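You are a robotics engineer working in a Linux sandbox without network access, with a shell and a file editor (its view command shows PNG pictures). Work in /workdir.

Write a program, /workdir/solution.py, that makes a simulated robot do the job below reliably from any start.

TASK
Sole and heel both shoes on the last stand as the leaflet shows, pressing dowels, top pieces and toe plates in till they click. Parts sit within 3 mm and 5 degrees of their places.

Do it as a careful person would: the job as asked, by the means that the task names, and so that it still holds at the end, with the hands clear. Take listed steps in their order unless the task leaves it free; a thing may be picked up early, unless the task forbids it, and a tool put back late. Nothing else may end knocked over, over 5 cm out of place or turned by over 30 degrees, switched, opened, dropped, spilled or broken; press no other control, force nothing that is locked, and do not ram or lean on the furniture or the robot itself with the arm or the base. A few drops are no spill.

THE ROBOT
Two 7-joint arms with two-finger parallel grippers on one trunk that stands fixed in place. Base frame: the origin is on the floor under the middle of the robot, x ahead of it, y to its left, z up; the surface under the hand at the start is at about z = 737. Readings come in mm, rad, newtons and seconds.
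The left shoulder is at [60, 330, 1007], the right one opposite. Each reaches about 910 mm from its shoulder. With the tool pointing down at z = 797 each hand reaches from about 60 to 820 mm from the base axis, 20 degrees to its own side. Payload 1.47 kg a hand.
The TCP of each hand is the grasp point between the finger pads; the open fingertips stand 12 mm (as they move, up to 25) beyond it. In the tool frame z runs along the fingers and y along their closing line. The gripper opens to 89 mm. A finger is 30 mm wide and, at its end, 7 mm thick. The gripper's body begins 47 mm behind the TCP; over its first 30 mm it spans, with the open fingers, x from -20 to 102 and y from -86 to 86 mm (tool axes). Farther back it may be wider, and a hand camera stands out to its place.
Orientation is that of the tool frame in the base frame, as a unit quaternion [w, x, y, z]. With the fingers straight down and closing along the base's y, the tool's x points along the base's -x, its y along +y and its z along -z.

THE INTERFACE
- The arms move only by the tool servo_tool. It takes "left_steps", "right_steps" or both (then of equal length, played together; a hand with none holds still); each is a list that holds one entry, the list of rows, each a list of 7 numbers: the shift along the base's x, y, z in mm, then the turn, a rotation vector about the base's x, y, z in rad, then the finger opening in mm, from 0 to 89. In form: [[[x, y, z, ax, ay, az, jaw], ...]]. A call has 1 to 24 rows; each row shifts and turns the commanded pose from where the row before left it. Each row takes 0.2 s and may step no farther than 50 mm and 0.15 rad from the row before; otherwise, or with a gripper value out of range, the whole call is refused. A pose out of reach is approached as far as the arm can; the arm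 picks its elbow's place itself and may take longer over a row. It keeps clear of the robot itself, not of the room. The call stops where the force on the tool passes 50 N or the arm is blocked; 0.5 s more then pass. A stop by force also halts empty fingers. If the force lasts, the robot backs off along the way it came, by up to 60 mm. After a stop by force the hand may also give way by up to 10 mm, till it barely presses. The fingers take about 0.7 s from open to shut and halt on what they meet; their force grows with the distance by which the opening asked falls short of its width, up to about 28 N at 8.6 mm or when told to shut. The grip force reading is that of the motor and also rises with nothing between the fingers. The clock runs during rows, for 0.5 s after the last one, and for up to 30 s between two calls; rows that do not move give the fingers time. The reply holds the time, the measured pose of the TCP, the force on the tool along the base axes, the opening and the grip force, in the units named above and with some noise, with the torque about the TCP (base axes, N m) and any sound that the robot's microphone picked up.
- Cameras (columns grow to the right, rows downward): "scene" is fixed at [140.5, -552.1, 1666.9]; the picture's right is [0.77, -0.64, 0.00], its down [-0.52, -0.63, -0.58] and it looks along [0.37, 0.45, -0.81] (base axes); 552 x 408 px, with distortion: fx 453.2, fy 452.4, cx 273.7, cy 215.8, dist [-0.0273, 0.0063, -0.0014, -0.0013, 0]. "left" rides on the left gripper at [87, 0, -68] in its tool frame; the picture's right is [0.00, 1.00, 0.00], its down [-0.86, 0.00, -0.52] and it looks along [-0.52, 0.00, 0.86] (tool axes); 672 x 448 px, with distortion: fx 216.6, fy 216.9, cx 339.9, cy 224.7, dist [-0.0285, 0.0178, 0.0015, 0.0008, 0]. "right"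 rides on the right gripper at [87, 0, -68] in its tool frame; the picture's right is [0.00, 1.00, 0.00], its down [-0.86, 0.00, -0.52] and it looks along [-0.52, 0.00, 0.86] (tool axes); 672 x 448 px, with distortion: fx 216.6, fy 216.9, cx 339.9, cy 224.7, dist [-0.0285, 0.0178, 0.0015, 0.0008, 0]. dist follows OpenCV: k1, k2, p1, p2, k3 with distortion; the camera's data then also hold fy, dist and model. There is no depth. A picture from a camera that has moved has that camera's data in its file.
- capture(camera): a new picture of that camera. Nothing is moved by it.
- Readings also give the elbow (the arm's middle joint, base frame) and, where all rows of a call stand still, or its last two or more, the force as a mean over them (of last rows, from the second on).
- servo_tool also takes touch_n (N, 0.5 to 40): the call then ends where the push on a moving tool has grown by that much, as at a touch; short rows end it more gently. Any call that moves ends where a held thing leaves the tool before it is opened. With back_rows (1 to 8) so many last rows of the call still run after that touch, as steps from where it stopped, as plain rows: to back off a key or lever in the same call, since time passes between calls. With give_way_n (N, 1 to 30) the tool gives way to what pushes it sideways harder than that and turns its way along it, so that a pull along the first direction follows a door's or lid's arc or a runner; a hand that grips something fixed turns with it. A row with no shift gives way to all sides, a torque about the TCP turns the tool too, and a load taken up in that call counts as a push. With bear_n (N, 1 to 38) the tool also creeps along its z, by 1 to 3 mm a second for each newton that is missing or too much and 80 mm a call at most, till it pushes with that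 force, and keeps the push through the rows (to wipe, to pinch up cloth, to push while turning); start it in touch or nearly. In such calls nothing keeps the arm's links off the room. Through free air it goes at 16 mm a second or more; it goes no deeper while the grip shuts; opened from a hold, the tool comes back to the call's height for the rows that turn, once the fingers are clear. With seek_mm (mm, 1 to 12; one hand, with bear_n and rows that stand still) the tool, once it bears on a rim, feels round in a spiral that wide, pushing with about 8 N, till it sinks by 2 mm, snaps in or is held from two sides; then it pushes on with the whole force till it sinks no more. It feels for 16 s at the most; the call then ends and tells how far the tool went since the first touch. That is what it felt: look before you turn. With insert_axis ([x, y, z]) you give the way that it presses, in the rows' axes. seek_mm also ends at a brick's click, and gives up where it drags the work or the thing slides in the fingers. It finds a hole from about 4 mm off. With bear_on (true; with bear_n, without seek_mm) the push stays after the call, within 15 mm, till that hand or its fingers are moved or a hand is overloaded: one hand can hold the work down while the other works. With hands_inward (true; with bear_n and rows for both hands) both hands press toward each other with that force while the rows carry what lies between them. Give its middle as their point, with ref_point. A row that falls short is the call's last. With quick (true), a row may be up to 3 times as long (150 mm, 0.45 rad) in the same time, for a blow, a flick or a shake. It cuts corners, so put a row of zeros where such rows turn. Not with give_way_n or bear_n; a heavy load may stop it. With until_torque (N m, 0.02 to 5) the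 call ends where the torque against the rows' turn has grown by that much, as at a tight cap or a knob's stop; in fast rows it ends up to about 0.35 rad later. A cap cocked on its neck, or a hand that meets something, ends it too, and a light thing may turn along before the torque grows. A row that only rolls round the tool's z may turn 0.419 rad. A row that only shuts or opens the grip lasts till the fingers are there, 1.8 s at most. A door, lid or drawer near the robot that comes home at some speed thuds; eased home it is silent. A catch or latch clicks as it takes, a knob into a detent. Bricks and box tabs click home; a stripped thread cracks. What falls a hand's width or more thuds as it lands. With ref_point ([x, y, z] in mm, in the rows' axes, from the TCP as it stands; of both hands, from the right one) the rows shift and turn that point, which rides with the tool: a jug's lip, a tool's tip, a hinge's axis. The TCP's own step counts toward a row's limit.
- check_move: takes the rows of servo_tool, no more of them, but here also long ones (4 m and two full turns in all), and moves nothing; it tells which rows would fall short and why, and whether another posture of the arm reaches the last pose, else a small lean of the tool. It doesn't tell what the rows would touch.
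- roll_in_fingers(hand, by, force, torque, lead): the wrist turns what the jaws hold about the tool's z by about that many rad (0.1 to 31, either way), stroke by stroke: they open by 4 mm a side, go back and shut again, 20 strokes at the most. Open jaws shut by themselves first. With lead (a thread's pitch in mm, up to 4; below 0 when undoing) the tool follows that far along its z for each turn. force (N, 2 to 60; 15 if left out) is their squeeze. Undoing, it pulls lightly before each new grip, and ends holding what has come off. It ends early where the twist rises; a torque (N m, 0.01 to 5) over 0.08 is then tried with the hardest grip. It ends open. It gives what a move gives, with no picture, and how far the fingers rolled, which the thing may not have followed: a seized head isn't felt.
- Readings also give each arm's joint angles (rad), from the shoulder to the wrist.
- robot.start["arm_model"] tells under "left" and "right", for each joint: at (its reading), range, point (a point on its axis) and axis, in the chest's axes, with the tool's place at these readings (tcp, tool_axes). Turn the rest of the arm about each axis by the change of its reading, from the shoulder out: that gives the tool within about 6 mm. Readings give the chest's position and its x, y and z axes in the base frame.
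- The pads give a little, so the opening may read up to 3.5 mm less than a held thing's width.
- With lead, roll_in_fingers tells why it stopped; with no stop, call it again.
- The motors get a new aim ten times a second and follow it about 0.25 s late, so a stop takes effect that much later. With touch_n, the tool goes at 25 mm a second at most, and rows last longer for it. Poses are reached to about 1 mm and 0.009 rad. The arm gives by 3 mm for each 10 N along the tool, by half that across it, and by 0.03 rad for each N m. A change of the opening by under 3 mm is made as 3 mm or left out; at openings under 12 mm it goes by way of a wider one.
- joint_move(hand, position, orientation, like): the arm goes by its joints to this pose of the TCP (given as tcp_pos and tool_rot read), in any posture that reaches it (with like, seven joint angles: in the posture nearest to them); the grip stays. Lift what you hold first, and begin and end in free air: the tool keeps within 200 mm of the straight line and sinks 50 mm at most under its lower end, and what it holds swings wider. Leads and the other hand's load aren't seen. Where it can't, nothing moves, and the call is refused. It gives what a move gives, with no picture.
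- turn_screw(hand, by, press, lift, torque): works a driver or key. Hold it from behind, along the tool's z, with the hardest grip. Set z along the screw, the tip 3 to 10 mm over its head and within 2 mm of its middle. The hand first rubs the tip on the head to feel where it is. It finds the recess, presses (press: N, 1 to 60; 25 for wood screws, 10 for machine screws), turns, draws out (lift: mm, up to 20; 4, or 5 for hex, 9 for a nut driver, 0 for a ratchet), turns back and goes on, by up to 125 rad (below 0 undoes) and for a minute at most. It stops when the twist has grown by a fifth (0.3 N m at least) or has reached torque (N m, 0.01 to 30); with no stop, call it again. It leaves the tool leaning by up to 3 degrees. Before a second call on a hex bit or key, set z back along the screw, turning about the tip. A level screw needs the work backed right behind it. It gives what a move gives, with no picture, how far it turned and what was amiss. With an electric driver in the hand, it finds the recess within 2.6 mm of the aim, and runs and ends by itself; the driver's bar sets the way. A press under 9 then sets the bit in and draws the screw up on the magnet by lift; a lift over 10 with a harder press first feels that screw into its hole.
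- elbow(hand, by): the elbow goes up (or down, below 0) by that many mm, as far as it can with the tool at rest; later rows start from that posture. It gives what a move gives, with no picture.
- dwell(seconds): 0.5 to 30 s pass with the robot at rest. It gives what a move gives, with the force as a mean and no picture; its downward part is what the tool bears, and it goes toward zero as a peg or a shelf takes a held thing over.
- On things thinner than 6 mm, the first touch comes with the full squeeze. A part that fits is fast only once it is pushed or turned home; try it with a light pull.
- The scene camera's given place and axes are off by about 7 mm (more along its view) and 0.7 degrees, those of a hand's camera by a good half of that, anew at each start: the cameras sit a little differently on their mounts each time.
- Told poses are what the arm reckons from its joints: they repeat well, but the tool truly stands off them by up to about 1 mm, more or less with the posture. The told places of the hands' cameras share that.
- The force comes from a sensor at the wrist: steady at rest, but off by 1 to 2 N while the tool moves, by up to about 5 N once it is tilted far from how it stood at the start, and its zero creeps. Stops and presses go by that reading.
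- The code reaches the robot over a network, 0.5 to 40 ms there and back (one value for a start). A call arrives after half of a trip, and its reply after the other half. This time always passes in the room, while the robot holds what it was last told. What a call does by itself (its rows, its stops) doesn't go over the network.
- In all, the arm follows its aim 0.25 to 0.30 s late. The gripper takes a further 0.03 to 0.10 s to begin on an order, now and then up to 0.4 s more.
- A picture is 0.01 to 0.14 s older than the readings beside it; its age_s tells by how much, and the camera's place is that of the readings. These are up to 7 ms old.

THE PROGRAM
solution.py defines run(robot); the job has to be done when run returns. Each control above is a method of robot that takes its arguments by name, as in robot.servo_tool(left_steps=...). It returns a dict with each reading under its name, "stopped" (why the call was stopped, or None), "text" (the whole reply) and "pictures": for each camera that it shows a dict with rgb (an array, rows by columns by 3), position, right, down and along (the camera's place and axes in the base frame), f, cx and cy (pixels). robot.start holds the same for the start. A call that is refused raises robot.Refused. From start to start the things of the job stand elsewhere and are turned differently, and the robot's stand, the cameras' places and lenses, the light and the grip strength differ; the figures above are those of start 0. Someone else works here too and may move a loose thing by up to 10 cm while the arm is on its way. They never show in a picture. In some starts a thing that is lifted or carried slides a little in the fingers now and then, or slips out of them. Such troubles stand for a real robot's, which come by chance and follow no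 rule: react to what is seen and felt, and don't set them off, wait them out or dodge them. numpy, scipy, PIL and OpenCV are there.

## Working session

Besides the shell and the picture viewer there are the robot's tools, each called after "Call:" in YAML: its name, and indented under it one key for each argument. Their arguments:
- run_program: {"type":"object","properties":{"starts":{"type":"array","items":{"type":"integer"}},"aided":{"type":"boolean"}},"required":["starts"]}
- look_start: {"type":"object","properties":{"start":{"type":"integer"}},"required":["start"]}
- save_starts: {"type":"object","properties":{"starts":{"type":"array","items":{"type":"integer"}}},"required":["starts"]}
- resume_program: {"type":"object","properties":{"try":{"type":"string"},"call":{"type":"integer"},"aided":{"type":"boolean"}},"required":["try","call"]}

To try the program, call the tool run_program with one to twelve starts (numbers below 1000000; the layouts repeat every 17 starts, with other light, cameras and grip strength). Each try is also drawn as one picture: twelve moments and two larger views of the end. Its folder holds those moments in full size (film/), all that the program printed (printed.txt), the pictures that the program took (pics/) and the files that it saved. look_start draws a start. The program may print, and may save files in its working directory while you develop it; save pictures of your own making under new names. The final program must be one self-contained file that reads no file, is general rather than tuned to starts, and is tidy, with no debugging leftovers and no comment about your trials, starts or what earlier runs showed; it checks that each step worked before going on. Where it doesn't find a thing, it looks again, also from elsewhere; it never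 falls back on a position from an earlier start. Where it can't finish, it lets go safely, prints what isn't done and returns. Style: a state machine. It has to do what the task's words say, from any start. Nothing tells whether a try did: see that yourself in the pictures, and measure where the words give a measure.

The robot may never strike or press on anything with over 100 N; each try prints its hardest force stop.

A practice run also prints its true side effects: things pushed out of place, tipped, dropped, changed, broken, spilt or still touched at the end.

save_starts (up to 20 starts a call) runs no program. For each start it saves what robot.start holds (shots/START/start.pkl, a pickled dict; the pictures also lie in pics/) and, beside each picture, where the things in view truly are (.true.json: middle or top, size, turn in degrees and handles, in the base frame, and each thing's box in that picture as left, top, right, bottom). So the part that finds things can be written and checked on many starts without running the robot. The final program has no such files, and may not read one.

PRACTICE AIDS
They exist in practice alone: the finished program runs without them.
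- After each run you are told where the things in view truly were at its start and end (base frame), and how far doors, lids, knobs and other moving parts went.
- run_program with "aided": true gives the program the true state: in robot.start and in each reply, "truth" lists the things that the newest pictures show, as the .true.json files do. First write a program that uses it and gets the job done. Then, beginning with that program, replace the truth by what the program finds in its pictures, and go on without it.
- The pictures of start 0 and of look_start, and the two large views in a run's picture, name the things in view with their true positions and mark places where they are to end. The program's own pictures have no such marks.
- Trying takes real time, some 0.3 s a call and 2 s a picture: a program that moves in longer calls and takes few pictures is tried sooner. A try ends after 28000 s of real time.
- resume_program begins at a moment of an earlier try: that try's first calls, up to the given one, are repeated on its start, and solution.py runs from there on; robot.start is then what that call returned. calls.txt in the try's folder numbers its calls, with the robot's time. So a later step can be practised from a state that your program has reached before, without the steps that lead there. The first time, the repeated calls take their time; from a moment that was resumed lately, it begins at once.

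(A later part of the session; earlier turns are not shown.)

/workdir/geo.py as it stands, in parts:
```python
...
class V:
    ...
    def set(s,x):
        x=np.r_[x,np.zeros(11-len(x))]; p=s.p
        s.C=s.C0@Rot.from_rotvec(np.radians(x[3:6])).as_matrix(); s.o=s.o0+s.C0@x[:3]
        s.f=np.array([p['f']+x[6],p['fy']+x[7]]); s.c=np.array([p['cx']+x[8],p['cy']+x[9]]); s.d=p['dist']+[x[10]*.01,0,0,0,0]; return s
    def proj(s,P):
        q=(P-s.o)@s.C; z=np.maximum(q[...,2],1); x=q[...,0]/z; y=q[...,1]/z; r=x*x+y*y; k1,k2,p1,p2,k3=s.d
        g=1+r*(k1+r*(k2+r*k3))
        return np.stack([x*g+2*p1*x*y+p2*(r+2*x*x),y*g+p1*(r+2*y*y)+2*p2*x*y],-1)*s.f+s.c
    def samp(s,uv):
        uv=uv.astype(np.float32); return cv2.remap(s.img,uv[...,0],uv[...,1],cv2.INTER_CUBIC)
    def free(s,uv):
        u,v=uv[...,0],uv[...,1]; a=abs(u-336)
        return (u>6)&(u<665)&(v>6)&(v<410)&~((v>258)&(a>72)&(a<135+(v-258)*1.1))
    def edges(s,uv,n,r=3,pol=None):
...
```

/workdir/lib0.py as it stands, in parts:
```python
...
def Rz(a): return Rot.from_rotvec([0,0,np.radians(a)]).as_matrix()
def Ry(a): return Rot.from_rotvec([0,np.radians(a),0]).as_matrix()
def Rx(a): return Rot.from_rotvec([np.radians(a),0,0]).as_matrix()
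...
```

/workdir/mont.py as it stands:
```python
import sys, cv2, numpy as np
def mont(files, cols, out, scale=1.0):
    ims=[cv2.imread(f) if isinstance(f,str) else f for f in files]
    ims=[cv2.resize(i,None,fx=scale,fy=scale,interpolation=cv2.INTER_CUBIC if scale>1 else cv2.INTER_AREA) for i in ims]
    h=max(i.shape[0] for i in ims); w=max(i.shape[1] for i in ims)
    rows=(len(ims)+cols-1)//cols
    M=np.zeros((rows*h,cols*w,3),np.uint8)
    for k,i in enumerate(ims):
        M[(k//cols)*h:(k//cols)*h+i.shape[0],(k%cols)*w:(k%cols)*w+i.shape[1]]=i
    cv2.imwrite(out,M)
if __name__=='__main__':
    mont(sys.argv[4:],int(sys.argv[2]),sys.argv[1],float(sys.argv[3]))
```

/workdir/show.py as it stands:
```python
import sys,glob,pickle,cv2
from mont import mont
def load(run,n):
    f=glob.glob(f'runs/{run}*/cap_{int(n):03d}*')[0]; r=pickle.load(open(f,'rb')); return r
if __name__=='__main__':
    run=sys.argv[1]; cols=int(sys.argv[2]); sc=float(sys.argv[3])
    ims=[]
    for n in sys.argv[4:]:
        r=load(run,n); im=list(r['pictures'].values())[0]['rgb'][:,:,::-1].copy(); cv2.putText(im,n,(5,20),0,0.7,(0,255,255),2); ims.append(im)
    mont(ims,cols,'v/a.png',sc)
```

View /workdir/v/a.png

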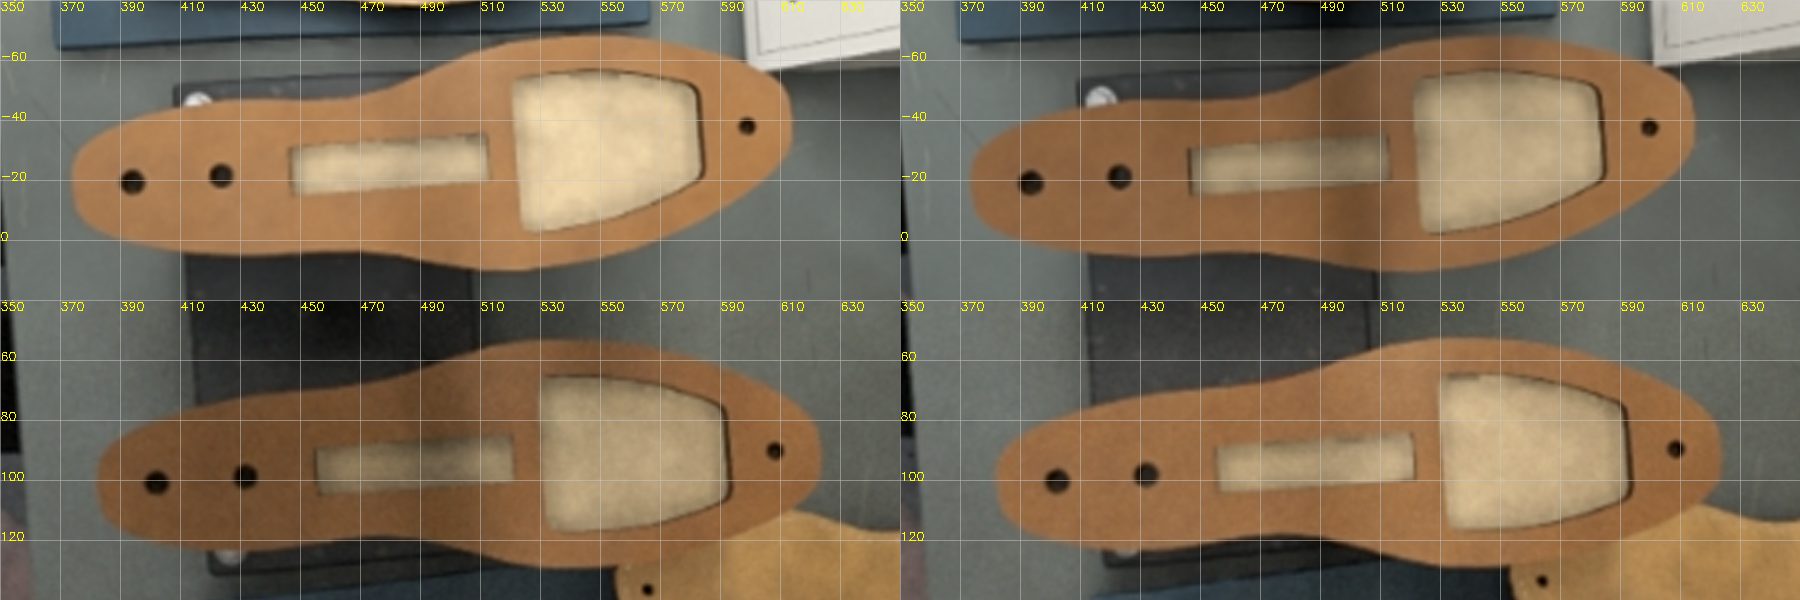

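```bash
cd /workdir; cat >> geo.py <<'E'
def T(x):
    M=np.eye(4); x=np.r_[x,np.zeros(6-len(x))]; M[:3,:3]=Rz(x[3])@Ry(x[4])@Rx(x[5]); M[:3,3]=x[:3]; return M
def ap(M,P): return P@M[:3,:3].T+M[:3,3]
def resample(c,n):
    c=np.r_[c,c[:1]]; s=np.r_[0,np.cumsum(np.linalg.norm(np.diff(c,axis=0),axis=1))]; t=np.linspace(0,s[-1],n,endpoint=False)
    return np.c_[np.interp(t,s,c[:,0]),np.interp(t,s,c[:,1])]
def normals(c):
    t=np.roll(c,-1,0)-np.roll(c,1,0); t/=np.linalg.norm(t,axis=1)[:,None]; return np.c_[t[:,1],-t[:,0]]
def ccw(c): return c if (c[:,0]*np.roll(c[:,1],-1)-c[:,1]*np.roll(c[:,0],-1)).sum()>0 else c[::-1]
def spl(c,k): return CubicSpline(np.arange(len(c)+1),np.r_[c,c[:1]],bc_type='periodic')(np.arange(0,len(c),1/k))
def circle(x,y,r,n=16):
    a=np.arange(n)*2*np.pi/n; return np.c_[x+r*np.cos(a),y+r*np.sin(a)]
def ortho(v,P): return v.samp(v.proj(P)).clip(0,255)
E
cat > m1.py <<'E'
from geo import *
cal={'right':[2.08,2.65,5.77,-0.25,0.31,0.39],'left':[2.17,-6.77,8.15,-0.33,0.27,0.26]}
vs=[V('004',n) for n in range(1,33)]
for v in vs: v.set(cal[v.h])
pose={'right':[394,-19.5,864,-3.8],'left':[402,100.5,864,-3.8]}
Y,X=np.mgrid[-55:55:.25,-35:235:.25]; Z=np.interp(X,[41,121],[0,15])
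im=ortho(vs[12],ap(T(pose['right']),np.dstack([X,Y,Z])))
def cont(m,n):
    c=max(cv2.findContours(m.astype(np.uint8),cv2.RETR_EXTERNAL,cv2.CHAIN_APPROX_NONE)[0],key=cv2.contourArea)[:,0]*.25+[-35,-55]
    c=ccw(c); c=np.roll(c,-np.argmin(c[:,0]+abs(c[:,1])*.3),0); return resample(c,n)
out0=cont(im[...,0]>1.25*im[...,2],64); rec0=cont((im[...,2]>115)&(im[...,0]>1.25*im[...,2])&(X>123),48)
kn=np.arange(-20,231,10.)
def model(m):
    o=spl(out0+normals(out0)*m[:64,None],3); r=spl(rec0+normals(rec0)*m[64:112,None],2)[::-1]
    x0,x1,y0,y1,d,r1,tx,ty,r2=m[112:121]
    u=np.linspace(.04,.96,24)[:,None]; w=np.linspace(.15,.85,6)[:,None]; c=np.array([[x0,y0],[x0,y1],[x1,y1],[x1,y0]])
    sl=np.concatenate([c[i]+(c[(i+1)%4]-c[i])*(u if i%2 else w) for i in range(4)]); sn=np.concatenate([np.tile(q,(24 if i%2 else 6,1)) for i,q in enumerate([[1,0],[0,-1],[-1,0],[0,1]])])
    L=[o,r,circle(0,0,r1)[::-1],circle(d,0,r1)[::-1],circle(tx,ty,r2,12)[::-1]]
    P=np.concatenate(L+[sl]); N=np.concatenate([normals(l) for l in L]+[sn]); kind=np.concatenate([[k]*len(l) for k,l in enumerate(L+[sl])])
    z=m[121:]-m[123]
    P3=np.c_[P,np.interp(P[:,0],kn,z)]; Q=P+.1*np.c_[-N[:,1],N[:,0]]
    return P3,np.c_[Q,np.interp(Q[:,0],kn,z)],np.c_[N,0*N[:,0]],kind
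import sys
NC=int(sys.argv[1])
x=np.r_[cal['right'],[0]*(NC-6),pose['right'],cal['left'],[0]*(NC-6),pose['left'],np.zeros(112),53,119,-8,8,30,4.2,205,-4,3,np.interp(kn,[41,121],[0,15])]
S=NC+4
def unpack(x):
    return {'right':(x[:NC],T(x[NC:S])),'left':(x[S:S+NC],T(x[S+NC:2*S])@np.diag([1,-1,1,1]))},model(x[2*S:])
x0=x.copy()
for it,r in enumerate((4,3,2,1.5,1.5)):
    H,(P,Q,N,kind)=unpack(x); obs=[]
    for v in vs:
        v.set(H[v.h][0]); M=H[v.h][1]; Pw=ap(M,P); uv=v.proj(Pw); t=v.proj(ap(M,Q))-uv; t/=np.linalg.norm(t,axis=1)[:,None]; n=np.c_[t[:,1],-t[:,0]]
        n*=np.sign(((v.proj(ap(M,P+N*.1))-uv)*n).sum(1))[:,None]
        wall=((v.proj(Pw-[0,0,4])-uv)*n).sum(1)
        d,s=v.edges(uv,n,r,[.9,0,-.4]); d2,s2=v.edges(uv,n,r,[-.3,-.6,-.7]*np.array(-1)); d,s=v.edges(uv,n,r,[-.9,0,.4])
        rec=(kind==1)|(kind==5); near=rec&(wall<-.5); d[near]=d2[near]; s[near]=s2[near]
        ok=v.free(uv)&(s>12)&(~rec|near|(wall>2.5))&(((Pw-v.o)@v.C)[:,2]>40)
        obs.append((ok,(uv+n*d[:,None])[ok],n[ok]))
    def res(x):
        H,(P,Q,N,kind)=unpack(x); R=[]
        for v,(ok,u,n) in zip(vs,obs):
            v.set(H[v.h][0]); R.append(((v.proj(ap(H[v.h][1],P[ok]))-u)*n).sum(1))
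        return np.r_[np.concatenate(R),(x-x0)*.02]
    s=least_squares(res,x,loss='cauchy',f_scale=.5,max_nfev=6); x=s.x
    print(x[:S],x[S:2*S],np.median(abs(s.fun)),len(s.fun))
m=x[2*S:]; print(m[112:121]); print(np.c_[kn,m[121:]-m[123]].T)
k=0
for v,(ok,u,n) in zip(vs,obs): print(round(np.median(abs(s.fun[k:k+len(u)])),2),end=' '); k+=len(u)
print(np.linalg.inv(T(x[NC:S]))@T(x[S+NC:2*S]))
pickle.dump(dict(x=x,out=out0+normals(out0)*m[:64,None],rec=rec0+normals(rec0)*m[64:112,None]),open(f'shoe{NC}.pkl','wb'))
E
time python3 m1.py 6; python3 m1.py 11 | sed -n 5,6p
```

```text
[  2.26   2.63   4.81  -0.6    0.36   0.15 394.39 -20.17 862.56  -3.58] [  2.19  -7.33   7.86  -0.71   0.37   0.04 403.22 100.79 863.03  -4.37] 0.84706980344269 7827
[  2.26   2.63   4.81  -0.6    0.36   0.15 394.39 -20.17 862.56  -3.58] [  2.19  -7.33   7.86  -0.71   0.37   0.04 403.22 100.79 863.03  -4.37] 0.7509187296091153 8292
[  2.26   2.63   4.81  -0.6    0.36   0.15 394.39 -20.17 862.56  -3.58] [  2.19  -7.33   7.86  -0.71   0.37   0.04 403.22 100.79 863.03  -4.37] 0.5978619903326166 7059
[  2.26   2.63   4.81  -0.6    0.36   0.15 394.39 -20.17 862.56  -3.58] [  2.19  -7.33   7.86  -0.71   0.37   0.04 403.22 100.79 863.03  -4.37] 0.4702510721981594 5678
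[  2.26   2.63   4.81  -0.6    0.36   0.15 394.39 -20.17 862.56  -3.58] [  2.19  -7.33   7.86  -0.71   0.37   0.04 403.22 100.79 863.03  -4.37] 0.4702510721981594 5678
[ 53.07 118.56  -7.97   8.07  28.4    3.63 205.86  -4.35   2.72]
[[-20.   -10.     0.    10.    20.    30.    40.    50.    60.    70.    80.    90.   100.   110.   120.   130.   140.   150.   160.   170.   180.   190.   200.   210.   220.   230.  ]
 [ -2.1   -2.29   0.    -2.11  -1.97  -2.2   -1.81  -0.21   1.58   3.42   5.19   7.03   8.93  10.74  12.7   13.05  13.29  13.31  13.82  13.44  13.8   14.45  13.45  13.46  13.27  13.24]]
0.6 0.59 0.3 0.49 0.49 0.54 0.52 0.39 0.5 0.48 0.49 0.54 0.88 0.63 0.21 0.66 0.6 0.42 0.29 0.56 0.58 0.65 0.4 0.4 0.39 0.41 0.43 0.47 0.43 0.44 0.34 0.73 [[  1.     0.01   0.     1.25]
 [ -0.01   1.     0.   121.28]
 [  0.     0.     1.     0.47]
 [  0.     0.     0.     1.  ]]
[  2.2    2.68   5.05  -0.62   0.3    0.11   0.09  -0.46  -0.34  -0.05  -0.52 394.36 -20.19 862.67  -3.57] [  2.23  -7.27   7.75  -0.66   0.37   0.05  -0.    -0.29   0.08  -0.12   0.23 403.22 100.81 862.95  -4.39] 0.4706580527126833 5513
[ 53.07 118.55  -7.96   8.08  28.4    3.64 205.88  -4.36   2.71]
real	0m5.359s
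user	0m6.535s
sys	0m0.281s
```

```bash
cd /workdir; cat >> geo.py <<'E'
class GN:
    def __init__(s,res,x,n=3,c=.6):
        for _ in range(n):
            r=res(x); J=np.stack([(res(x+e*1e-3)-r)*1e3 for e in np.eye(len(x))],1); dx=0*x
            for _ in range(5):
                w=1/(1+((r+J@dx)/c)**2); dx=-np.linalg.solve(J.T@(J*w[:,None])+1e-6*np.eye(len(x)),J.T@(w*r))
            x=x+dx
        s.x=x; s.fun=res(x)
E
sed -i "s/s=least_squares(res,x,loss='cauchy',f_scale=.5,max_nfev=6)/s=GN(res,x,1,r*.35)/; s/enumerate((4,3,2,1.5,1.5))/enumerate((4,4,3,3,2,2,1.5,1.5))/; s/z=m\[121:\]-m\[123\]/z=m[121:]-m[121:127].mean()/; s/m\[121:\]-m\[123\]\]/m[121:]-m[121:127].mean()]/" m1.py;  python3 m1.py 6; python3 m1.py 11 | sed -n 8,9p
```

```text
[  2.01   3.39   5.18  -0.18   0.36   0.32 392.81 -19.43 861.68  -3.91] [  2.42  -6.77   8.15  -0.35   0.24   0.22 401.31 100.67 861.48  -4.04] 0.24166902020273648 7827
[  1.97   3.83   4.9   -0.1    0.37   0.33 392.73 -19.4  861.84  -3.98] [  2.47  -6.46   7.89  -0.29   0.23   0.22 401.25 100.67 861.63  -4.02] 0.20043665006772948 8886
[  1.97   3.89   4.89  -0.08   0.37   0.33 392.72 -19.4  861.86  -3.96] [  2.47  -6.46   7.88  -0.29   0.23   0.22 401.24 100.67 861.63  -4.05] 0.19617510482301648 8844
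[  1.97   3.9    4.89  -0.08   0.37   0.33 392.73 -19.4  861.86  -3.96] [  2.47  -6.45   7.88  -0.29   0.23   0.22 401.24 100.68 861.63  -4.05] 0.1964321599703379 8837
[  1.98   3.97   4.89  -0.06   0.37   0.33 392.73 -19.4  861.87  -3.96] [  2.47  -6.45   7.88  -0.29   0.23   0.22 401.23 100.68 861.63  -4.06] 0.18928771658337243 8761
[  1.98   3.97   4.89  -0.06   0.37   0.33 392.73 -19.4  861.87  -3.95] [  2.47  -6.45   7.87  -0.29   0.23   0.22 401.23 100.68 861.63  -4.06] 0.18888819633375373 8757
[  1.98   4.06   4.87  -0.03   0.37   0.33 392.73 -19.4  861.88  -3.95] [  2.46  -6.46   7.86  -0.29   0.23   0.22 401.22 100.67 861.62  -4.06] 0.183701015390255 8695
[  1.98   4.07   4.87  -0.03   0.37   0.33 392.73 -19.4  861.88  -3.95] [  2.46  -6.46   7.86  -0.29   0.23   0.22 401.22 100.68 861.62  -4.06] 0.18348495562650735 8682
[ 53.08 120.85  -8.29   8.18  29.95   4.01 208.92  -4.11   2.81]
[[-20.   -10.     0.    10.    20.    30.    40.    50.    60.    70.    80.    90.   100.   110.   120.   130.   140.   150.   160.   170.   180.   190.   200.   210.   220.   230.  ]
 [  0.19   0.05  -0.01   0.01  -0.11  -0.13   0.03  -0.2    1.86   3.89   5.91   7.89  10.01  11.94  14.03  14.62  14.77  14.71  14.72  14.63  14.69  14.57  14.79  14.73  14.81  15.  ]]
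0.38 0.3 0.48 0.18 0.16 0.12 0.39 0.2 0.18 0.15 0.16 0.29 0.23 0.15 0.24 0.23 0.13 0.21 0.35 0.21 0.14 0.12 0.13 0.2 0.2 0.16 0.36 0.15 0.13 0.19 0.17 0.13 [[  1.     0.     0.     0.2 ]
 [ -0.     1.     0.   120.38]
 [  0.     0.     1.    -0.26]
 [  0.     0.     0.     1.  ]]
[  1.8    4.59   3.23  -0.54   0.34   0.33   1.89   0.88  -0.36   2.59   0.19 392.73 -19.4  861.82  -3.96] [  2.3   -6.57   7.66  -0.22   0.22   0.22   0.43   0.39  -0.27  -0.42  -0.05 401.21 100.68 861.59  -4.07] 0.16595945619853117 8703
[ 53.08 120.83  -8.31   8.18  29.96   4.01 208.93  -4.12   2.81]
```

```bash
cd /workdir; cp m1.py m1b.py; cat >> m1b.py <<'E'
H,(P,Q,N,kind)=unpack(x)
for v,(ok,u,n) in zip(vs,obs):
    v.set(H[v.h][0]); Pw=ap(H[v.h][1],P[ok]); c=np.array(v.r[v.h+'_tcp_pos'])
    s=GN(lambda y:((v.proj(ap(T(y),Pw-c)+c)-u)*n).sum(1),np.zeros(6))
    print(v.n,s.x,round(np.median(abs(s.fun)),2),v.r[v.h+'_joint angles'])
E
python3 m1b.py 6 | tail -32
```

```text
1 [ 0.27 -0.14 -0.58 -0.01  0.19  0.01] 0.08 [1.281, 0.072, -0.611, 2.044, 0.051, 1.033, -2.501]
2 [ 0.45 -0.17 -0.56  0.02  0.28  0.07] 0.1 [1.155, 0.379, -0.674, 1.709, 0.257, 1.15, -2.73]
3 [ 0.58 -0.46 -0.94  0.02  0.47  0.18] 0.08 [0.949, 0.635, -0.635, 1.344, 0.375, 1.278, -2.836]
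4 [-0.29  0.1  -0.62 -0.03  0.1  -0.14] 0.09 [1.196, 0.614, -0.941, 1.522, 0.508, 1.265, -1.393]
5 [ 0.09 -0.1  -0.3   0.02 -0.03  0.  ] 0.1 [1.534, 0.379, -1.094, 1.859, 0.37, 1.129, -1.258]
6 [-0.07  0.    0.01  0.04 -0.03 -0.01] 0.09 [1.958, -0.133, -1.248, 2.155, -0.14, 1.037, -0.789]
7 [ 0.08 -0.65 -0.28 -0.    0.07  0.27] 0.1 [1.712, -0.093, -0.941, 2.171, -0.091, 1.023, 0.82]
8 [-0.06  0.35  0.01 -0.08 -0.03 -0.33] 0.11 [1.604, 0.279, -1.045, 1.923, 0.271, 1.091, 0.45]
9 [ 0.01  0.18 -0.32 -0.07  0.04 -0.25] 0.13 [1.323, 0.503, -0.932, 1.658, 0.428, 1.201, 0.295]
10 [ 0.16  0.28 -0.32  0.04  0.19 -0.11] 0.11 [1.368, 0.752, -1.138, 1.478, 0.693, 1.342, 1.749]
11 [ 0.21  0.3  -0.14 -0.02  0.09 -0.26] 0.11 [1.67, 0.635, -1.286, 1.742, 0.641, 1.272, 1.796]
12 [ 0.44  0.23  0.29 -0.    0.08 -0.12] 0.11 [2.114, 0.527, -1.548, 2.012, 0.578, 1.178, 1.902]
13 [-0.08 -0.07 -0.04 -0.03  0.01  0.14] 0.08 [1.436, 0.888, -1.19, 1.094, 0.401, 1.792, 1.979]
14 [ 0.2  -0.32  0.62  0.01 -0.02 -0.09] 0.09 [2.142, 0.188, -1.976, 2.164, 0.89, 1.126, 1.304]
15 [-0.61  0.12  0.48 -0.05 -0.21  0.05] 0.09 [2.566, 0.6, -1.941, 2.232, 0.41, 0.812, 0.426]
16 [-0.57 -1.1   0.7   0.03 -0.21  0.4 ] 0.07 [2.611, 0.079, -2.26, 2.059, 0.553, 1.037, -1.477]
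17 [-0.04 -0.02  0.11 -0.05  0.01 -0.02] 0.11 [0.737, -0.065, -0.166, 2.185, -0.009, 1.016, -2.566]
18 [-0.03  0.13  0.1  -0.06  0.02 -0.2 ] 0.12 [0.663, 0.199, -0.201, 1.873, 0.049, 1.072, -2.7]
19 [-0.05 -0.38  0.38 -0.04 -0.15  0.12] 0.11 [0.621, 0.454, -0.26, 1.52, 0.122, 1.187, -2.794]
20 [ 0.14 -0.22  0.1   0.1   0.08  0.35] 0.1 [0.817, 0.37, -0.497, 1.677, 0.188, 1.147, -1.307]
21 [-0.11 -0.02 -0.09 -0.01 -0.05 -0.02] 0.09 [0.923, 0.101, -0.482, 2.007, 0.056, 1.044, -1.152]
22 [-0.11  0.1  -0.11 -0.01 -0.04  0.02] 0.09 [0.963, -0.182, -0.394, 2.293, -0.08, 1.016, -0.949]
23 [ 0.06  0.62  0.09 -0.11  0.02 -0.37] 0.08 [0.883, -0.192, -0.241, 2.309, -0.051, 1.021, 0.67]
24 [ 0.19  0.87  0.32 -0.09  0.02 -0.66] 0.13 [0.829, 0.031, -0.295, 2.08, 0.005, 1.028, 0.536]
25 [ 0.09  0.07  0.25 -0.06  0.03 -0.09] 0.14 [0.754, 0.239, -0.316, 1.826, 0.087, 1.091, 0.4]
26 [ 0.08  0.03 -0.34 -0.11  0.1  -0.27] 0.12 [0.923, 0.382, -0.522, 1.667, 0.211, 1.15, 1.922]
27 [ 0.13  0.26 -0.06  0.02 -0.01 -0.02] 0.13 [1.044, 0.152, -0.517, 1.951, 0.084, 1.056, 2.056]
28 [ 0.01 -0.14 -0.25  0.03 -0.04 -0.03] 0.1 [1.107, -0.086, -0.45, 2.199, -0.047, 1.019, 2.26]
29 [-0.13  2.32  0.96 -0.06 -0.   -0.88] 0.11 [1.115, 0.435, -0.492, 1.414, -0.14, 1.611, 2.22]
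30 [-0.13  0.61 -0.52  0.01 -0.03 -0.31] 0.14 [0.871, -0.148, -0.761, 2.213, 0.593, 1.045, 1.375]
31 [-0.44  1.28  0.13 -0.09 -0.09 -0.41] 0.12 [0.99, -0.342, -0.297, 2.375, -0.527, 0.815, 1.007]
32 [-0.31 -0.08  0.22  0.01 -0.11 -0.01] 0.1 [1.744, -0.621, -1.286, 2.135, -0.243, 1.004, -1.007]
```

```bash
cd /workdir; cat > m2.py <<'E'
from geo import *
cal=[2.0,3.3,5.4,-0.2,0.36,0.33]
def prof(x): return np.interp(x,[51,125],[0,15])
def build(name,ns,nref,pose,box,maskf,nc,holes,th,pol,zf=lambda x:0*x,sil=False,free=4):
    vs=[V('004',n).set(cal) for n in ns]; v=V('004',nref).set(cal)
    Y,X=np.mgrid[-box[2]:box[2]:.25,box[0]:box[1]:.25]
    im=ortho(v,ap(T(pose),np.dstack([X,Y,zf(X)]))); m=cv2.morphologyEx(maskf(im).astype(np.uint8),cv2.MORPH_OPEN,np.ones((3,3)))
    c=max(cv2.findContours(m,cv2.RETR_EXTERNAL,cv2.CHAIN_APPROX_NONE)[0],key=cv2.contourArea)[:,0]*.25+[box[0],-box[2]]
    c=ccw(c); c=np.roll(c,-np.argmin(c[:,0]+abs(c[:,1])*.3),0); o0=resample(c,nc); n0=normals(o0)
    def model(m):
        L=[spl(o0+n0*m[:nc,None],2)]+[circle(*m[nc+3*i:nc+3*i+3])[::-1] for i in range(len(holes))]
        P=np.concatenate(L); N=np.concatenate([normals(l) for l in L]); Q=P+.1*np.c_[-N[:,1],N[:,0]]
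        return np.c_[P,zf(P[:,0])],np.c_[Q,zf(Q[:,0])],np.c_[N,0*N[:,0]]
    pose=np.r_[pose,np.zeros(6-len(pose))]; nv=len(vs)
    x=np.r_[pose,np.zeros(3*nv),np.zeros(nc),np.ravel(holes)]; x0=x.copy(); S=6+3*nv
    W=np.r_[10,10,.02,10,[30 if free==4 else .1]*2,[4]*(3*nv),[.02]*(len(x)-S)]
    for r in (4,3,2,2,1.5,1.5):
        P,Q,N=model(x[S:]); obs=[]
        for i,v in enumerate(vs):
            M=T(x[:6]); M[:3,3]+=x[6+3*i:9+3*i]; Pw=ap(M,P); uv=v.proj(Pw); t=v.proj(ap(M,Q))-uv; t/=np.linalg.norm(t,axis=1)[:,None]; n=np.c_[t[:,1],-t[:,0]]
            n*=np.sign(((v.proj(ap(M,P+N*.1))-uv)*n).sum(1))[:,None]
            wall=((v.proj(ap(M,P-[0,0,th]))-uv)*n).sum(1)
            dz=np.outer((wall>0)&sil,[0,0,-th]); uv=v.proj(ap(M,P+dz))
            d,s=v.edges(uv,n,r,pol); ok=v.free(uv)&(s>5)&((wall<0)|(wall>2.5)|sil)
            obs.append((ok,(uv+n*d[:,None])[ok],n[ok],dz))
        def res(x):
            P,Q,N=model(x[S:]); M=T(x[:6])
            return np.concatenate([((v.proj(ap(M,(P+dz)[ok])+x[6+3*i:9+3*i])-u)*n).sum(1) for i,(v,(ok,u,n,dz)) in enumerate(zip(vs,obs))]+[(x-x0)*W])
        s=GN(res,x,1,r*.35); x=s.x
    o=o0+n0*x[S:S+nc,None]
    print(name,x[:6],'res',np.median(abs(s.fun)).round(2),'box',o.min(0),o.max(0),o.max(0)-o.min(0),'holes',x[S+nc:])
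    Rz_[name]=(x[:6],o,x[S+nc:])
    im=ortho(V('004',nref).set(cal),ap(T(x[:6]),np.dstack([X,Y,zf(X)]))).astype(np.uint8)[:,:,::-1].copy()
    for p in o: cv2.circle(im,tuple(((p-[box[0],-box[2]])*4).round().astype(int)),1,(0,255,0),-1)
    return im
Rz_={}
warm=lambda im: im[...,0]>1.2*im[...,2]
a=[build('sole',[33,34,35,36],35,[358,-134,760,-3],(-35,235,55),warm,64,[(0,0,4.5),(30,0,4.5),(209,-4,3)],5,[-.9,-.3,.3],prof)]
b=[build('pale',[41,42,43,44],43,[541,-245.4,761,-3],(-35,55,40),warm,64,[(0,0,4.5),(30,0,4.5)],6,[-.7,-.6,-.2]),
build('lift',[37,38,39,40],39,[341,-234.4,761,-3],(-35,55,40),warm,64,[(0,0,4.5),(30,0,4.5)],6,[-.9,0,.4]),
build('top',[49,50,51,52],51,[336,-322.4,764,-3],(-35,55,40),lambda im: im[...,0]>.85*im[...,2],64,[],9,[-.6,0,.8],sil=True),
build('cork',[45,46,47,48],47,[451,-328,759,-3],(-45,45,40),warm,64,[],4,[-.9,-.3,.3]),
build('shank',[53,54,55,56],54,[380,-387,759,-3],(-45,45,20),lambda im: im[...,2]>150,64,[],3.5,[-.7,-.6,-.4]),
build('toe',[63,64,65,66,67,68],64,[610,-423.4,747.2,-34,49,0],(-20,20,30),lambda im: im[...,0]>1.6*im[...,2],40,[],4,[-.6,-.2,.8],sil=True,free=6)]
mont(b,6,'v/b.png',.8); mont([a[0],cv2.imread('v/b.png')],1,'v/a.png')
pickle.dump(Rz_,open('parts.pkl','wb'))
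E
python3 m2.py
```

```text
sole [ 358.   -134.    760.85   -3.      0.     -0.  ] res 0.05 box [-21.44 -41.14] [223.44  37.12] [244.88  78.25] holes [ -0.87  -1.07   4.    29.12  -1.36   4.09 207.98  -6.51   2.88]
pale [ 541.   -245.4   762.67   -3.     -0.      0.  ] res 0.04 box [-21.02 -28.  ] [43.09 26.08] [64.12 54.09] holes [-2.85 -0.73  4.16 28.94 -0.69  5.89]
lift [ 341.  -234.4  761.9   -3.     0.    -0. ] res 0.05 box [-20.76 -27.25] [43.47 26.92] [64.23 54.17] holes [-2.62  0.17  4.22 27.42 -0.05  4.27]
top [ 336.   -322.4   764.43   -3.     -0.      0.  ] res 0.09 box [-21.37 -26.96] [42.48 26.72] [63.85 53.68] holes []
cork [ 451.  -328.   759.1   -3.     0.    -0. ] res 0.04 box [-32.69 -26.16] [29.8  26.57] [62.48 52.74] holes []
shank [ 380.   -387.    758.69   -3.      0.      0.  ] res 0.06 box [-9.97 -6.75] [31.68  7.07] [41.65 13.82] holes []
toe [ 610.   -423.4   748.47  -34.     48.65   -6.97] res 0.08 box [-11.36 -19.23] [ 9.42 20.02] [20.78 39.24] holes []
```

View /workdir/v/a.png

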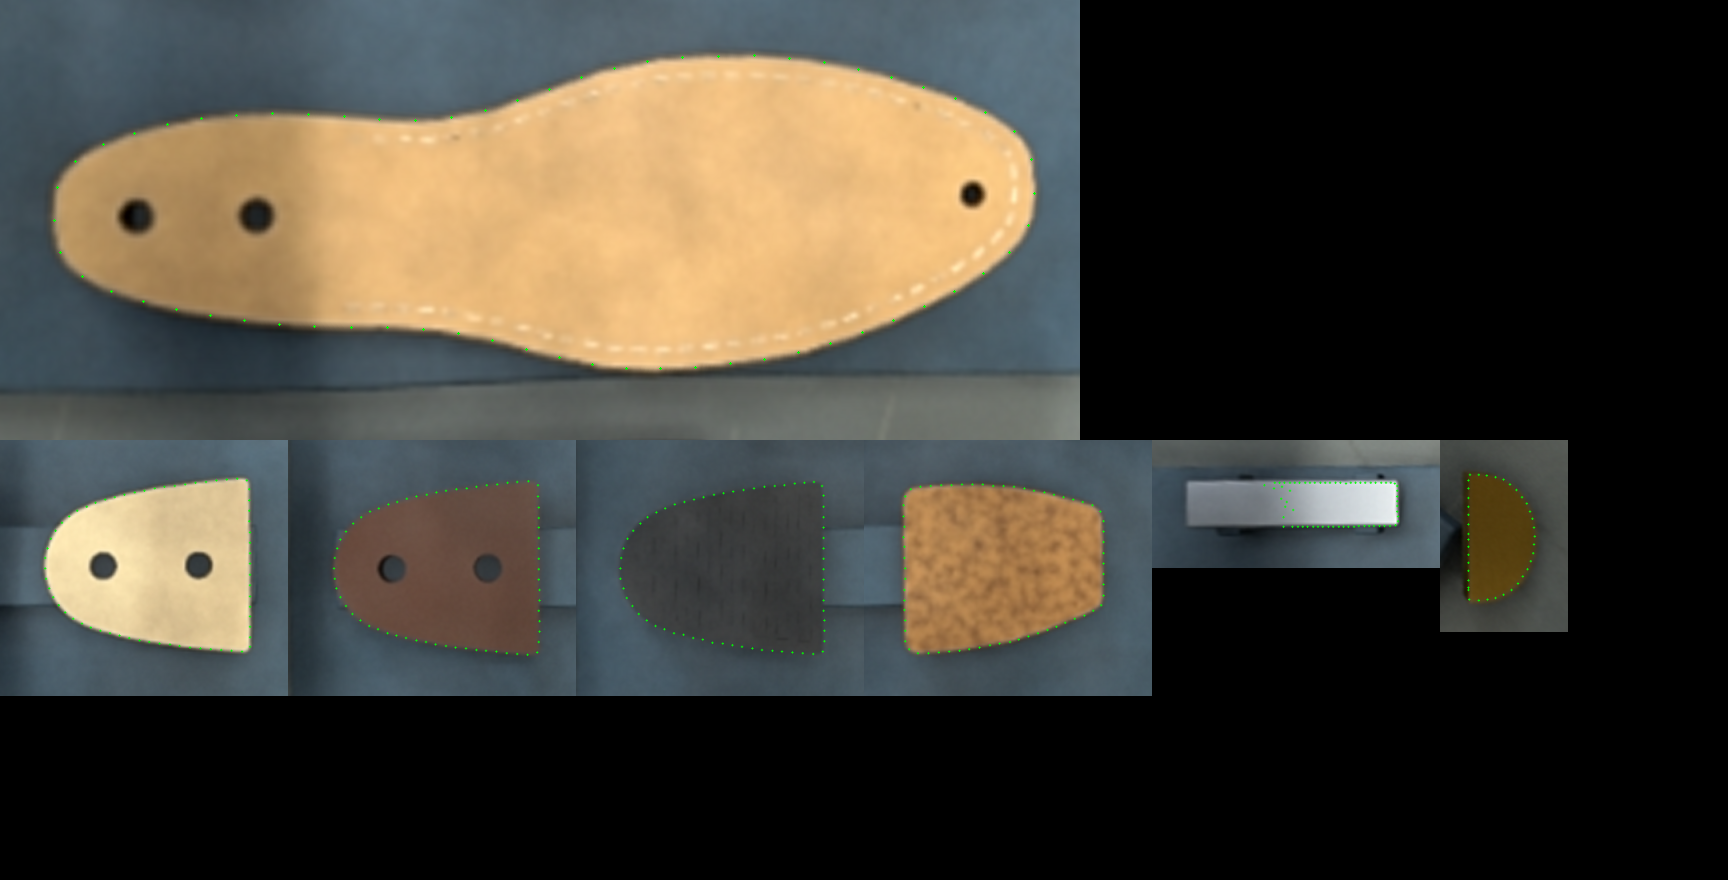

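```bash
cd /workdir; cat > m3.py <<'E'
from geo import *
from scipy.spatial import cKDTree
D=pickle.load(open('parts.pkl','rb')); S=pickle.load(open('shoe6.pkl','rb'))
def r2(a): return Rz(a)[:2,:2]
def dist(P,C):
    C=spl(C,40); i=cKDTree(C).query(P)[1]; return ((P-C[i])*normals(C)[i]).sum(1)
o=D['sole'][1]; h=D['sole'][2]; a=np.degrees(np.arctan2(h[7]-h[1],h[6]-h[0])-np.arctan2(-4.1,209)); sole=(o-h[:2])@r2(a)
print('sole-shoe',dist(sole,S['out']).round(1))
s=GN(lambda x:dist(D['cork'][1]@r2(x[2]).T+x[:2],S['rec'])-x[3],np.array([162,0,0,-1.]),6); print('cork',s.x,s.fun.std()); cork=D['cork'][1]@r2(s.x[2]).T+s.x[:2]; print(cork.min(0),cork.max(0),S['rec'].min(0),S['rec'].max(0))
def sides(C,xs):
    C=spl(C,40); out=[]
    for x in xs:
        i=np.where((C[:,0]-x)*(np.roll(C[:,0],-1)-x)<=0)[0]; y=C[i,1]; out.append((x,y.min(),y.max()) if len(i) else (x,0,0))
    return np.array(out)
for n,C,xs in (('sole',sole,[-20,-19,-17,-14,-10,-5,0,10,20,30,40,50,60,70,80,90,100,110,120,130,140,150,160,170,180,190,200,210,216,220,222,223.5]),('shoe',S['out'],[-20,-19,-17,-14,-10,-5,0,10,20,30,40,50,60,70,80,90,100,110,120,130,140,150,160,170,180,190,200,210,216,220,222,223.5]),
  ('lift',D['lift'][1]+[2.6,0],[-17.5,-16,-14,-11,-7,-2,4,12,20,28,36,42,44,45]),('pale',D['pale'][1]+[2.9,0.9],[-17.5,-16,-14,-11,-7,-2,4,12,20,28,36,42,44,45]),('top',D['top'][1]+[3.45,0],[-17.5,-16,-14,-11,-7,-2,4,12,20,28,36,42,44,45]),
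  ('cork',cork,[131.5,132,133,135,140,147,154,161,168,175,182,188,191,192,193]),('rec',S['rec'],[131.5,132,133,135,140,147,154,161,168,175,182,188,191,192,193]),('toe',D['toe'][1],[-10.5,-9,-7,-5,-3,-1,1,3,5,6.5,8,9])):
    print(n,spl(C,10).min(0),spl(C,10).max(0)); print(sides(C,xs).T.round(1))
cal=[2.0,3.3,5.4,-0.2,0.36,0.33]
ims=[]
for n in (67,68,66,65):
    v=V('004',n).set(cal); M=T(D['toe'][0]); im=cv2.resize((255*(v.img[165:245,286:386,::-1]/255)**.7).astype(np.uint8),None,fx=4.5,fy=4.5,interpolation=cv2.INTER_CUBIC)
    for z,r in ((-4,2.2),(-14.5,2.2),(-16,1)):
        for p in v.proj(ap(M,np.c_[circle(-2.4,0.4,r,10),[z]*10])): cv2.circle(im,tuple(((p-[286,165]+.5)*4.5).round().astype(int)),0,(0,255,0),-1)
    ims.append(im)
v=V('004',35).set(cal); v2=V('003',8).set(cal); M=T([459,-141,0,-3]); o=[]
for vv,z in ((v2,743),(v2,755)):
    X,Y=np.mgrid[-190:180:.5,-290:160:.5]; im=(255*(ortho(vv,ap(M,np.dstack([X,Y,0*X+z])))/255)**.6).astype(np.uint8)[:,:,::-1].copy()
    for k in range(-280,160,20): im[::4,(k+290)*2]=255; cv2.putText(im,str(k),((k+290)*2,10),0,.35,(0,255,255))
    for k in range(-180,180,20): im[(k+190)*2,::4]=255; cv2.putText(im,str(k),(0,(k+190)*2),0,.35,(0,255,255))
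    o.append(im)
cv2.imwrite('v/a.png',np.vstack([np.hstack(ims),np.hstack(o)]))
E
python3 m3.py
```

```text
sole-shoe [0.2 0.3 0.3 0.2 0.2 0.2 0.2 0.1 0.2 0.2 0.2 0.3 0.2 0.3 0.2 0.3 0.2 0.3 0.2 0.2 0.2 0.1 0.3 0.2 0.1 0.2 0.3 0.1 0.2 0.2 0.2 0.3 0.2 0.2 0.1 0.1 0.1 0.  0.1 0.1 0.1 0.1 0.1 0.  0.2 0.1 0.1 0.2 0.1
 0.2 0.1 0.2 0.1 0.2 0.2 0.1 0.1 0.2 0.2 0.2 0.2 0.1 0.1 0.2]
cork [163.33  -0.22   0.39  -0.63] 0.08763224036213471
[130.74 -26.46] [193.11  26.16] [130.16 -27.04] [193.79  26.7 ]
sole [-20.6  -39.09] [224.44  39.03]
[[-20.  -19.  -17.  -14.  -10.   -5.    0.   10.   20.   30.   40.   50.   60.   70.   80.   90.  100.  110.  120.  130.  140.  150.  160.  170.  180.  190.  200.  210.  216.  220.  222.  223.5]
 [ -6.6  -9.2 -12.1 -14.7 -17.  -19.2 -20.8 -23.2 -24.6 -25.4 -25.4 -24.8 -24.  -23.6 -24.4 -26.5 -29.8 -33.3 -36.3 -38.1 -38.9 -39.1 -38.8 -37.6 -35.7 -33.1 -29.9 -25.8 -22.5 -19.3 -16.7 -13.7]
 [  6.6   9.4  12.2  14.8  17.1  19.3  21.   23.5  25.4  26.8  27.6  28.   28.1  28.6  29.9  31.9  34.7  37.1  38.6  39.   38.6  37.5  36.2  33.9  30.7  26.8  22.2  16.5  12.1   8.3   5.5   1.7]]
shoe [-20.37 -38.92] [224.13  38.97]
[[-20.  -19.  -17.  -14.  -10.   -5.    0.   10.   20.   30.   40.   50.   60.   70.   80.   90.  100.  110.  120.  130.  140.  150.  160.  170.  180.  190.  200.  210.  216.  220.  222.  223.5]
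 [ -5.4  -8.5 -11.6 -14.3 -16.8 -18.9 -20.6 -23.  -24.5 -25.2 -25.2 -24.6 -23.7 -23.4 -24.1 -26.2 -29.6 -33.1 -36.  -37.9 -38.7 -38.9 -38.6 -37.5 -35.5 -32.8 -29.7 -25.6 -22.2 -19.  -16.5 -12.7]
 [  5.6   8.9  11.8  14.6  17.   19.1  20.8  23.3  25.2  26.6  27.4  27.8  27.9  28.4  29.7  31.8  34.5  37.   38.5  39.   38.4  37.5  36.   33.8  30.6  26.7  22.1  16.5  12.    7.9   5.    1. ]]
lift [-18.17 -27.26] [46.08 26.92]
[[-17.5 -16.  -14.  -11.   -7.   -2.    4.   12.   20.   28.   36.   42.   44.   45. ]
 [ -5.1  -9.1 -12.  -15.  -17.7 -19.7 -21.5 -23.3 -24.7 -25.8 -26.7 -27.3 -27.  -26.5]
 [  5.5   9.4  12.4  15.5  18.   20.   21.7  23.4  24.6  25.6  26.4  26.9  26.8  26.5]]
pale [-18.14 -27.16] [46.03 27.01]
[[-17.5 -16.  -14.  -11.   -7.   -2.    4.   12.   20.   28.   36.   42.   44.   45. ]
 [ -4.8  -8.8 -11.9 -15.1 -17.6 -19.7 -21.5 -23.2 -24.6 -25.7 -26.6 -27.1 -27.1 -26.6]
 [  5.    9.1  12.3  15.4  18.   20.   21.7  23.4  24.6  25.6  26.4  27.   26.9  26.4]]
top [-17.92 -26.97] [45.93 26.72]
[[-17.5 -16.  -14.  -11.   -7.   -2.    4.   12.   20.   28.   36.   42.   44.   45. ]
 [ -3.5  -8.2 -11.4 -14.6 -17.3 -19.5 -21.2 -23.  -24.5 -25.6 -26.4 -26.9 -26.8 -26.2]
 [  4.3   8.6  12.   15.1  17.8  19.9  21.4  23.3  24.5  25.6  26.2  26.7  26.6  26.3]]
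cork [130.74 -26.48] [193.11  26.23]
[[131.5 132.  133.  135.  140.  147.  154.  161.  168.  175.  182.  188.  191.  192.  193. ]
 [-23.5 -24.2 -25.1 -25.7 -26.2 -26.4 -26.5 -26.  -25.2 -23.9 -22.  -20.4 -19.  -18.1 -15.5]
 [ 23.8  24.7  25.5  26.2  26.   25.4  24.4  23.2  21.4  19.4  16.4  14.1  12.5  11.6   8.9]]
rec [130.16 -27.06] [193.88  26.81]
[[131.5 132.  133.  135.  140.  147.  154.  161.  168.  175.  182.  188.  191.  192.  193. ]
 [-24.3 -24.8 -25.5 -26.5 -26.7 -27.  -27.  -26.6 -25.8 -24.5 -22.7 -21.1 -19.9 -19.3 -18.1]
 [ 25.2  25.6  26.1  26.7  26.5  25.9  25.1  23.8  22.1  19.9  17.2  14.8  12.9  12.   10.7]]
toe [-11.37 -19.35] [ 9.42 20.18]
[[-10.5  -9.   -7.   -5.   -3.   -1.    1.    3.    5.    6.5   8.    9. ]
 [-19.3 -19.3 -19.1 -19.  -18.5 -17.9 -16.8 -15.2 -13.1 -10.9  -7.8  -4.5]
 [ 20.   20.1  19.9  19.8  19.4  18.7  17.5  16.   13.8  11.5   8.4   5.1]]
```

View /workdir/v/a.png

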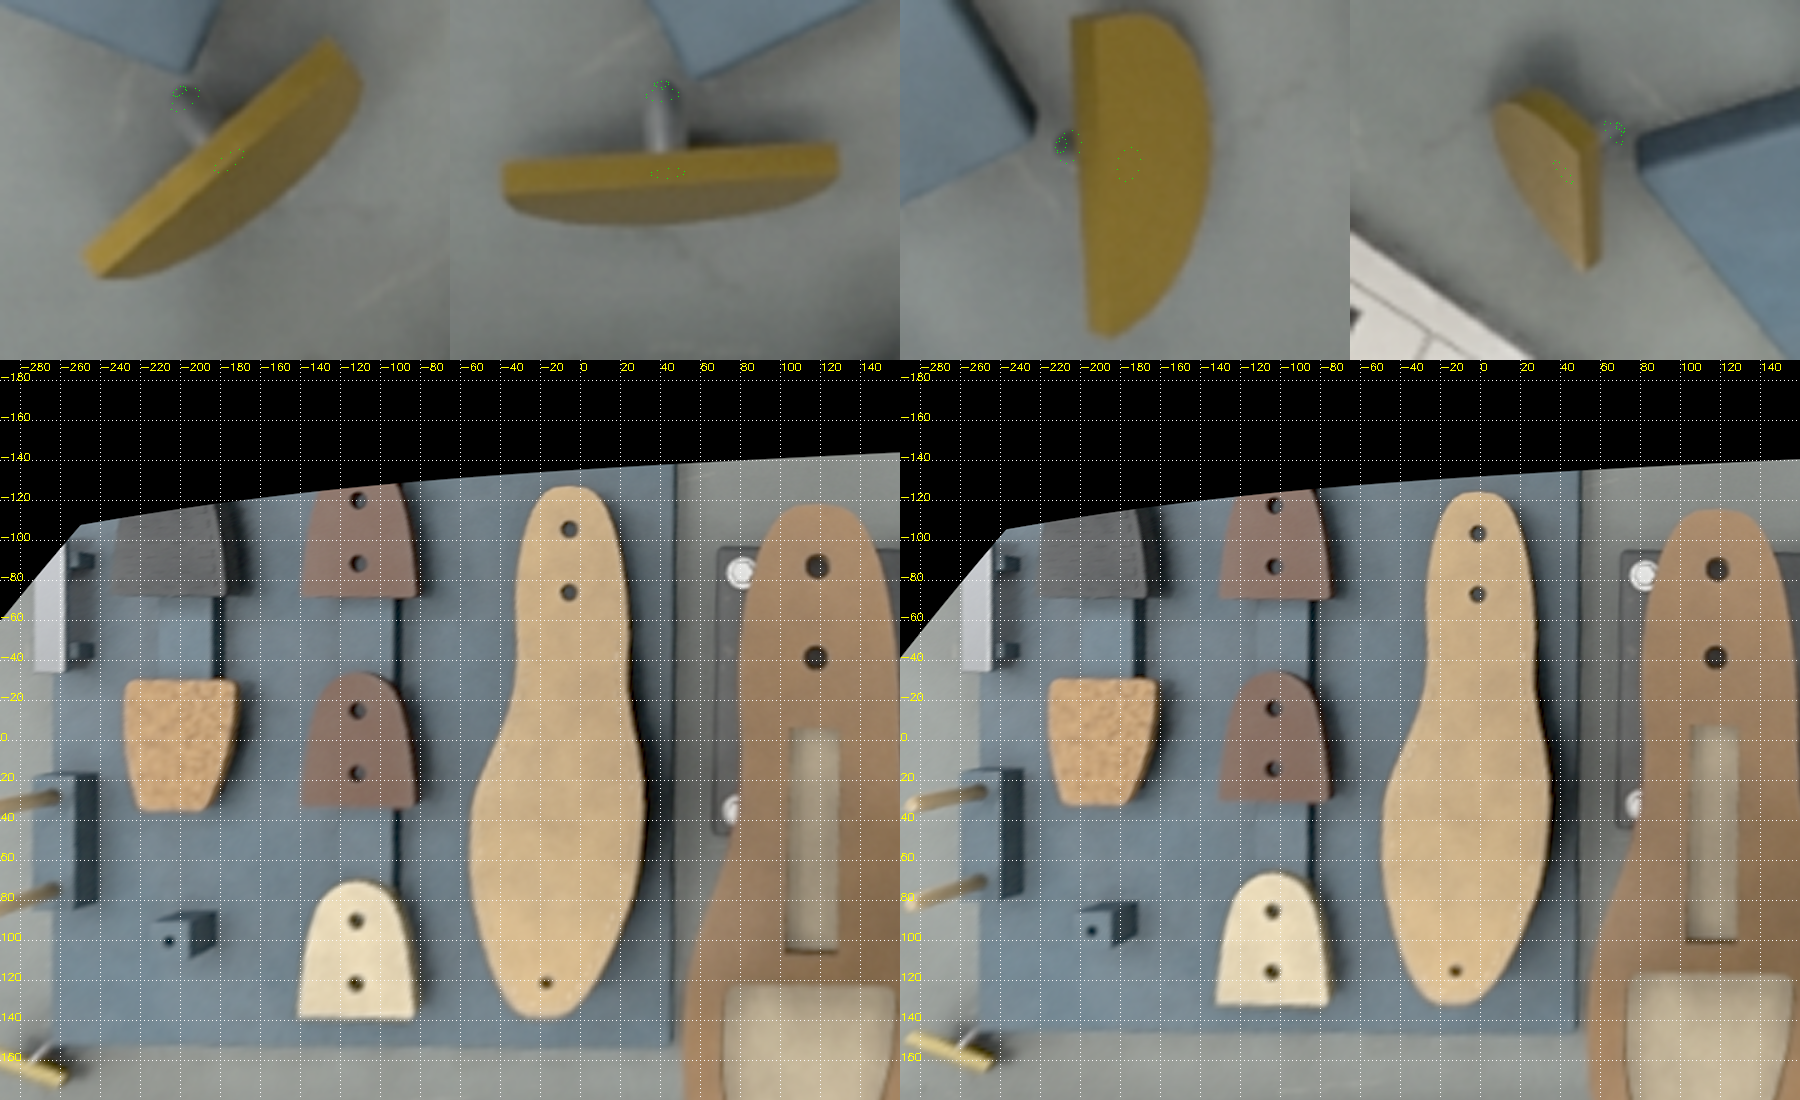

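Call:
save_starts:
  starts: [17,18,19,20,21,22,23,24,25,26,27,28,29,30,31,32,33]

```text
shots/17: start.pkl, pics/000_scene.true.json, pics/000_right.true.json, pics/000_left.true.json
shots/18: start.pkl, pics/000_scene.true.json, pics/000_right.true.json, pics/000_left.true.json
shots/19: start.pkl, pics/000_scene.true.json, pics/000_right.true.json, pics/000_left.true.json
shots/20: start.pkl, pics/000_scene.true.json, pics/000_right.true.json, pics/000_left.true.json
shots/21: start.pkl, pics/000_scene.true.json, pics/000_right.true.json, pics/000_left.true.json
shots/22: start.pkl, pics/000_scene.true.json, pics/000_right.true.json, pics/000_left.true.json
shots/23: start.pkl, pics/000_scene.true.json, pics/000_right.true.json, pics/000_left.true.json
shots/24: start.pkl, pics/000_scene.true.json, pics/000_right.true.json, pics/000_left.true.json
shots/25: start.pkl, pics/000_scene.true.json, pics/000_right.true.json, pics/000_left.true.json
shots/26: start.pkl, pics/000_scene.true.json, pics/000_right.true.json, pics/000_left.true.json
shots/27: start.pkl, pics/000_scene.true.json, pics/000_right.true.json, pics/000_left.true.json
shots/28: start.pkl, pics/000_scene.true.json, pics/000_right.true.json, pics/000_left.true.json
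shots/29: start.pkl, pics/000_scene.true.json, pics/000_right.true.json, pics/000_left.true.json
shots/30: start.pkl, pics/000_scene.true.json, pics/000_right.true.json, pics/000_left.true.json
shots/31: start.pkl, pics/000_scene.true.json, pics/000_right.true.json, pics/000_left.true.json
shots/32: start.pkl, pics/000_scene.true.json, pics/000_right.true.json, pics/000_left.true.json
shots/33: start.pkl, pics/000_scene.true.json, pics/000_right.true.json, pics/000_left.true.json
```

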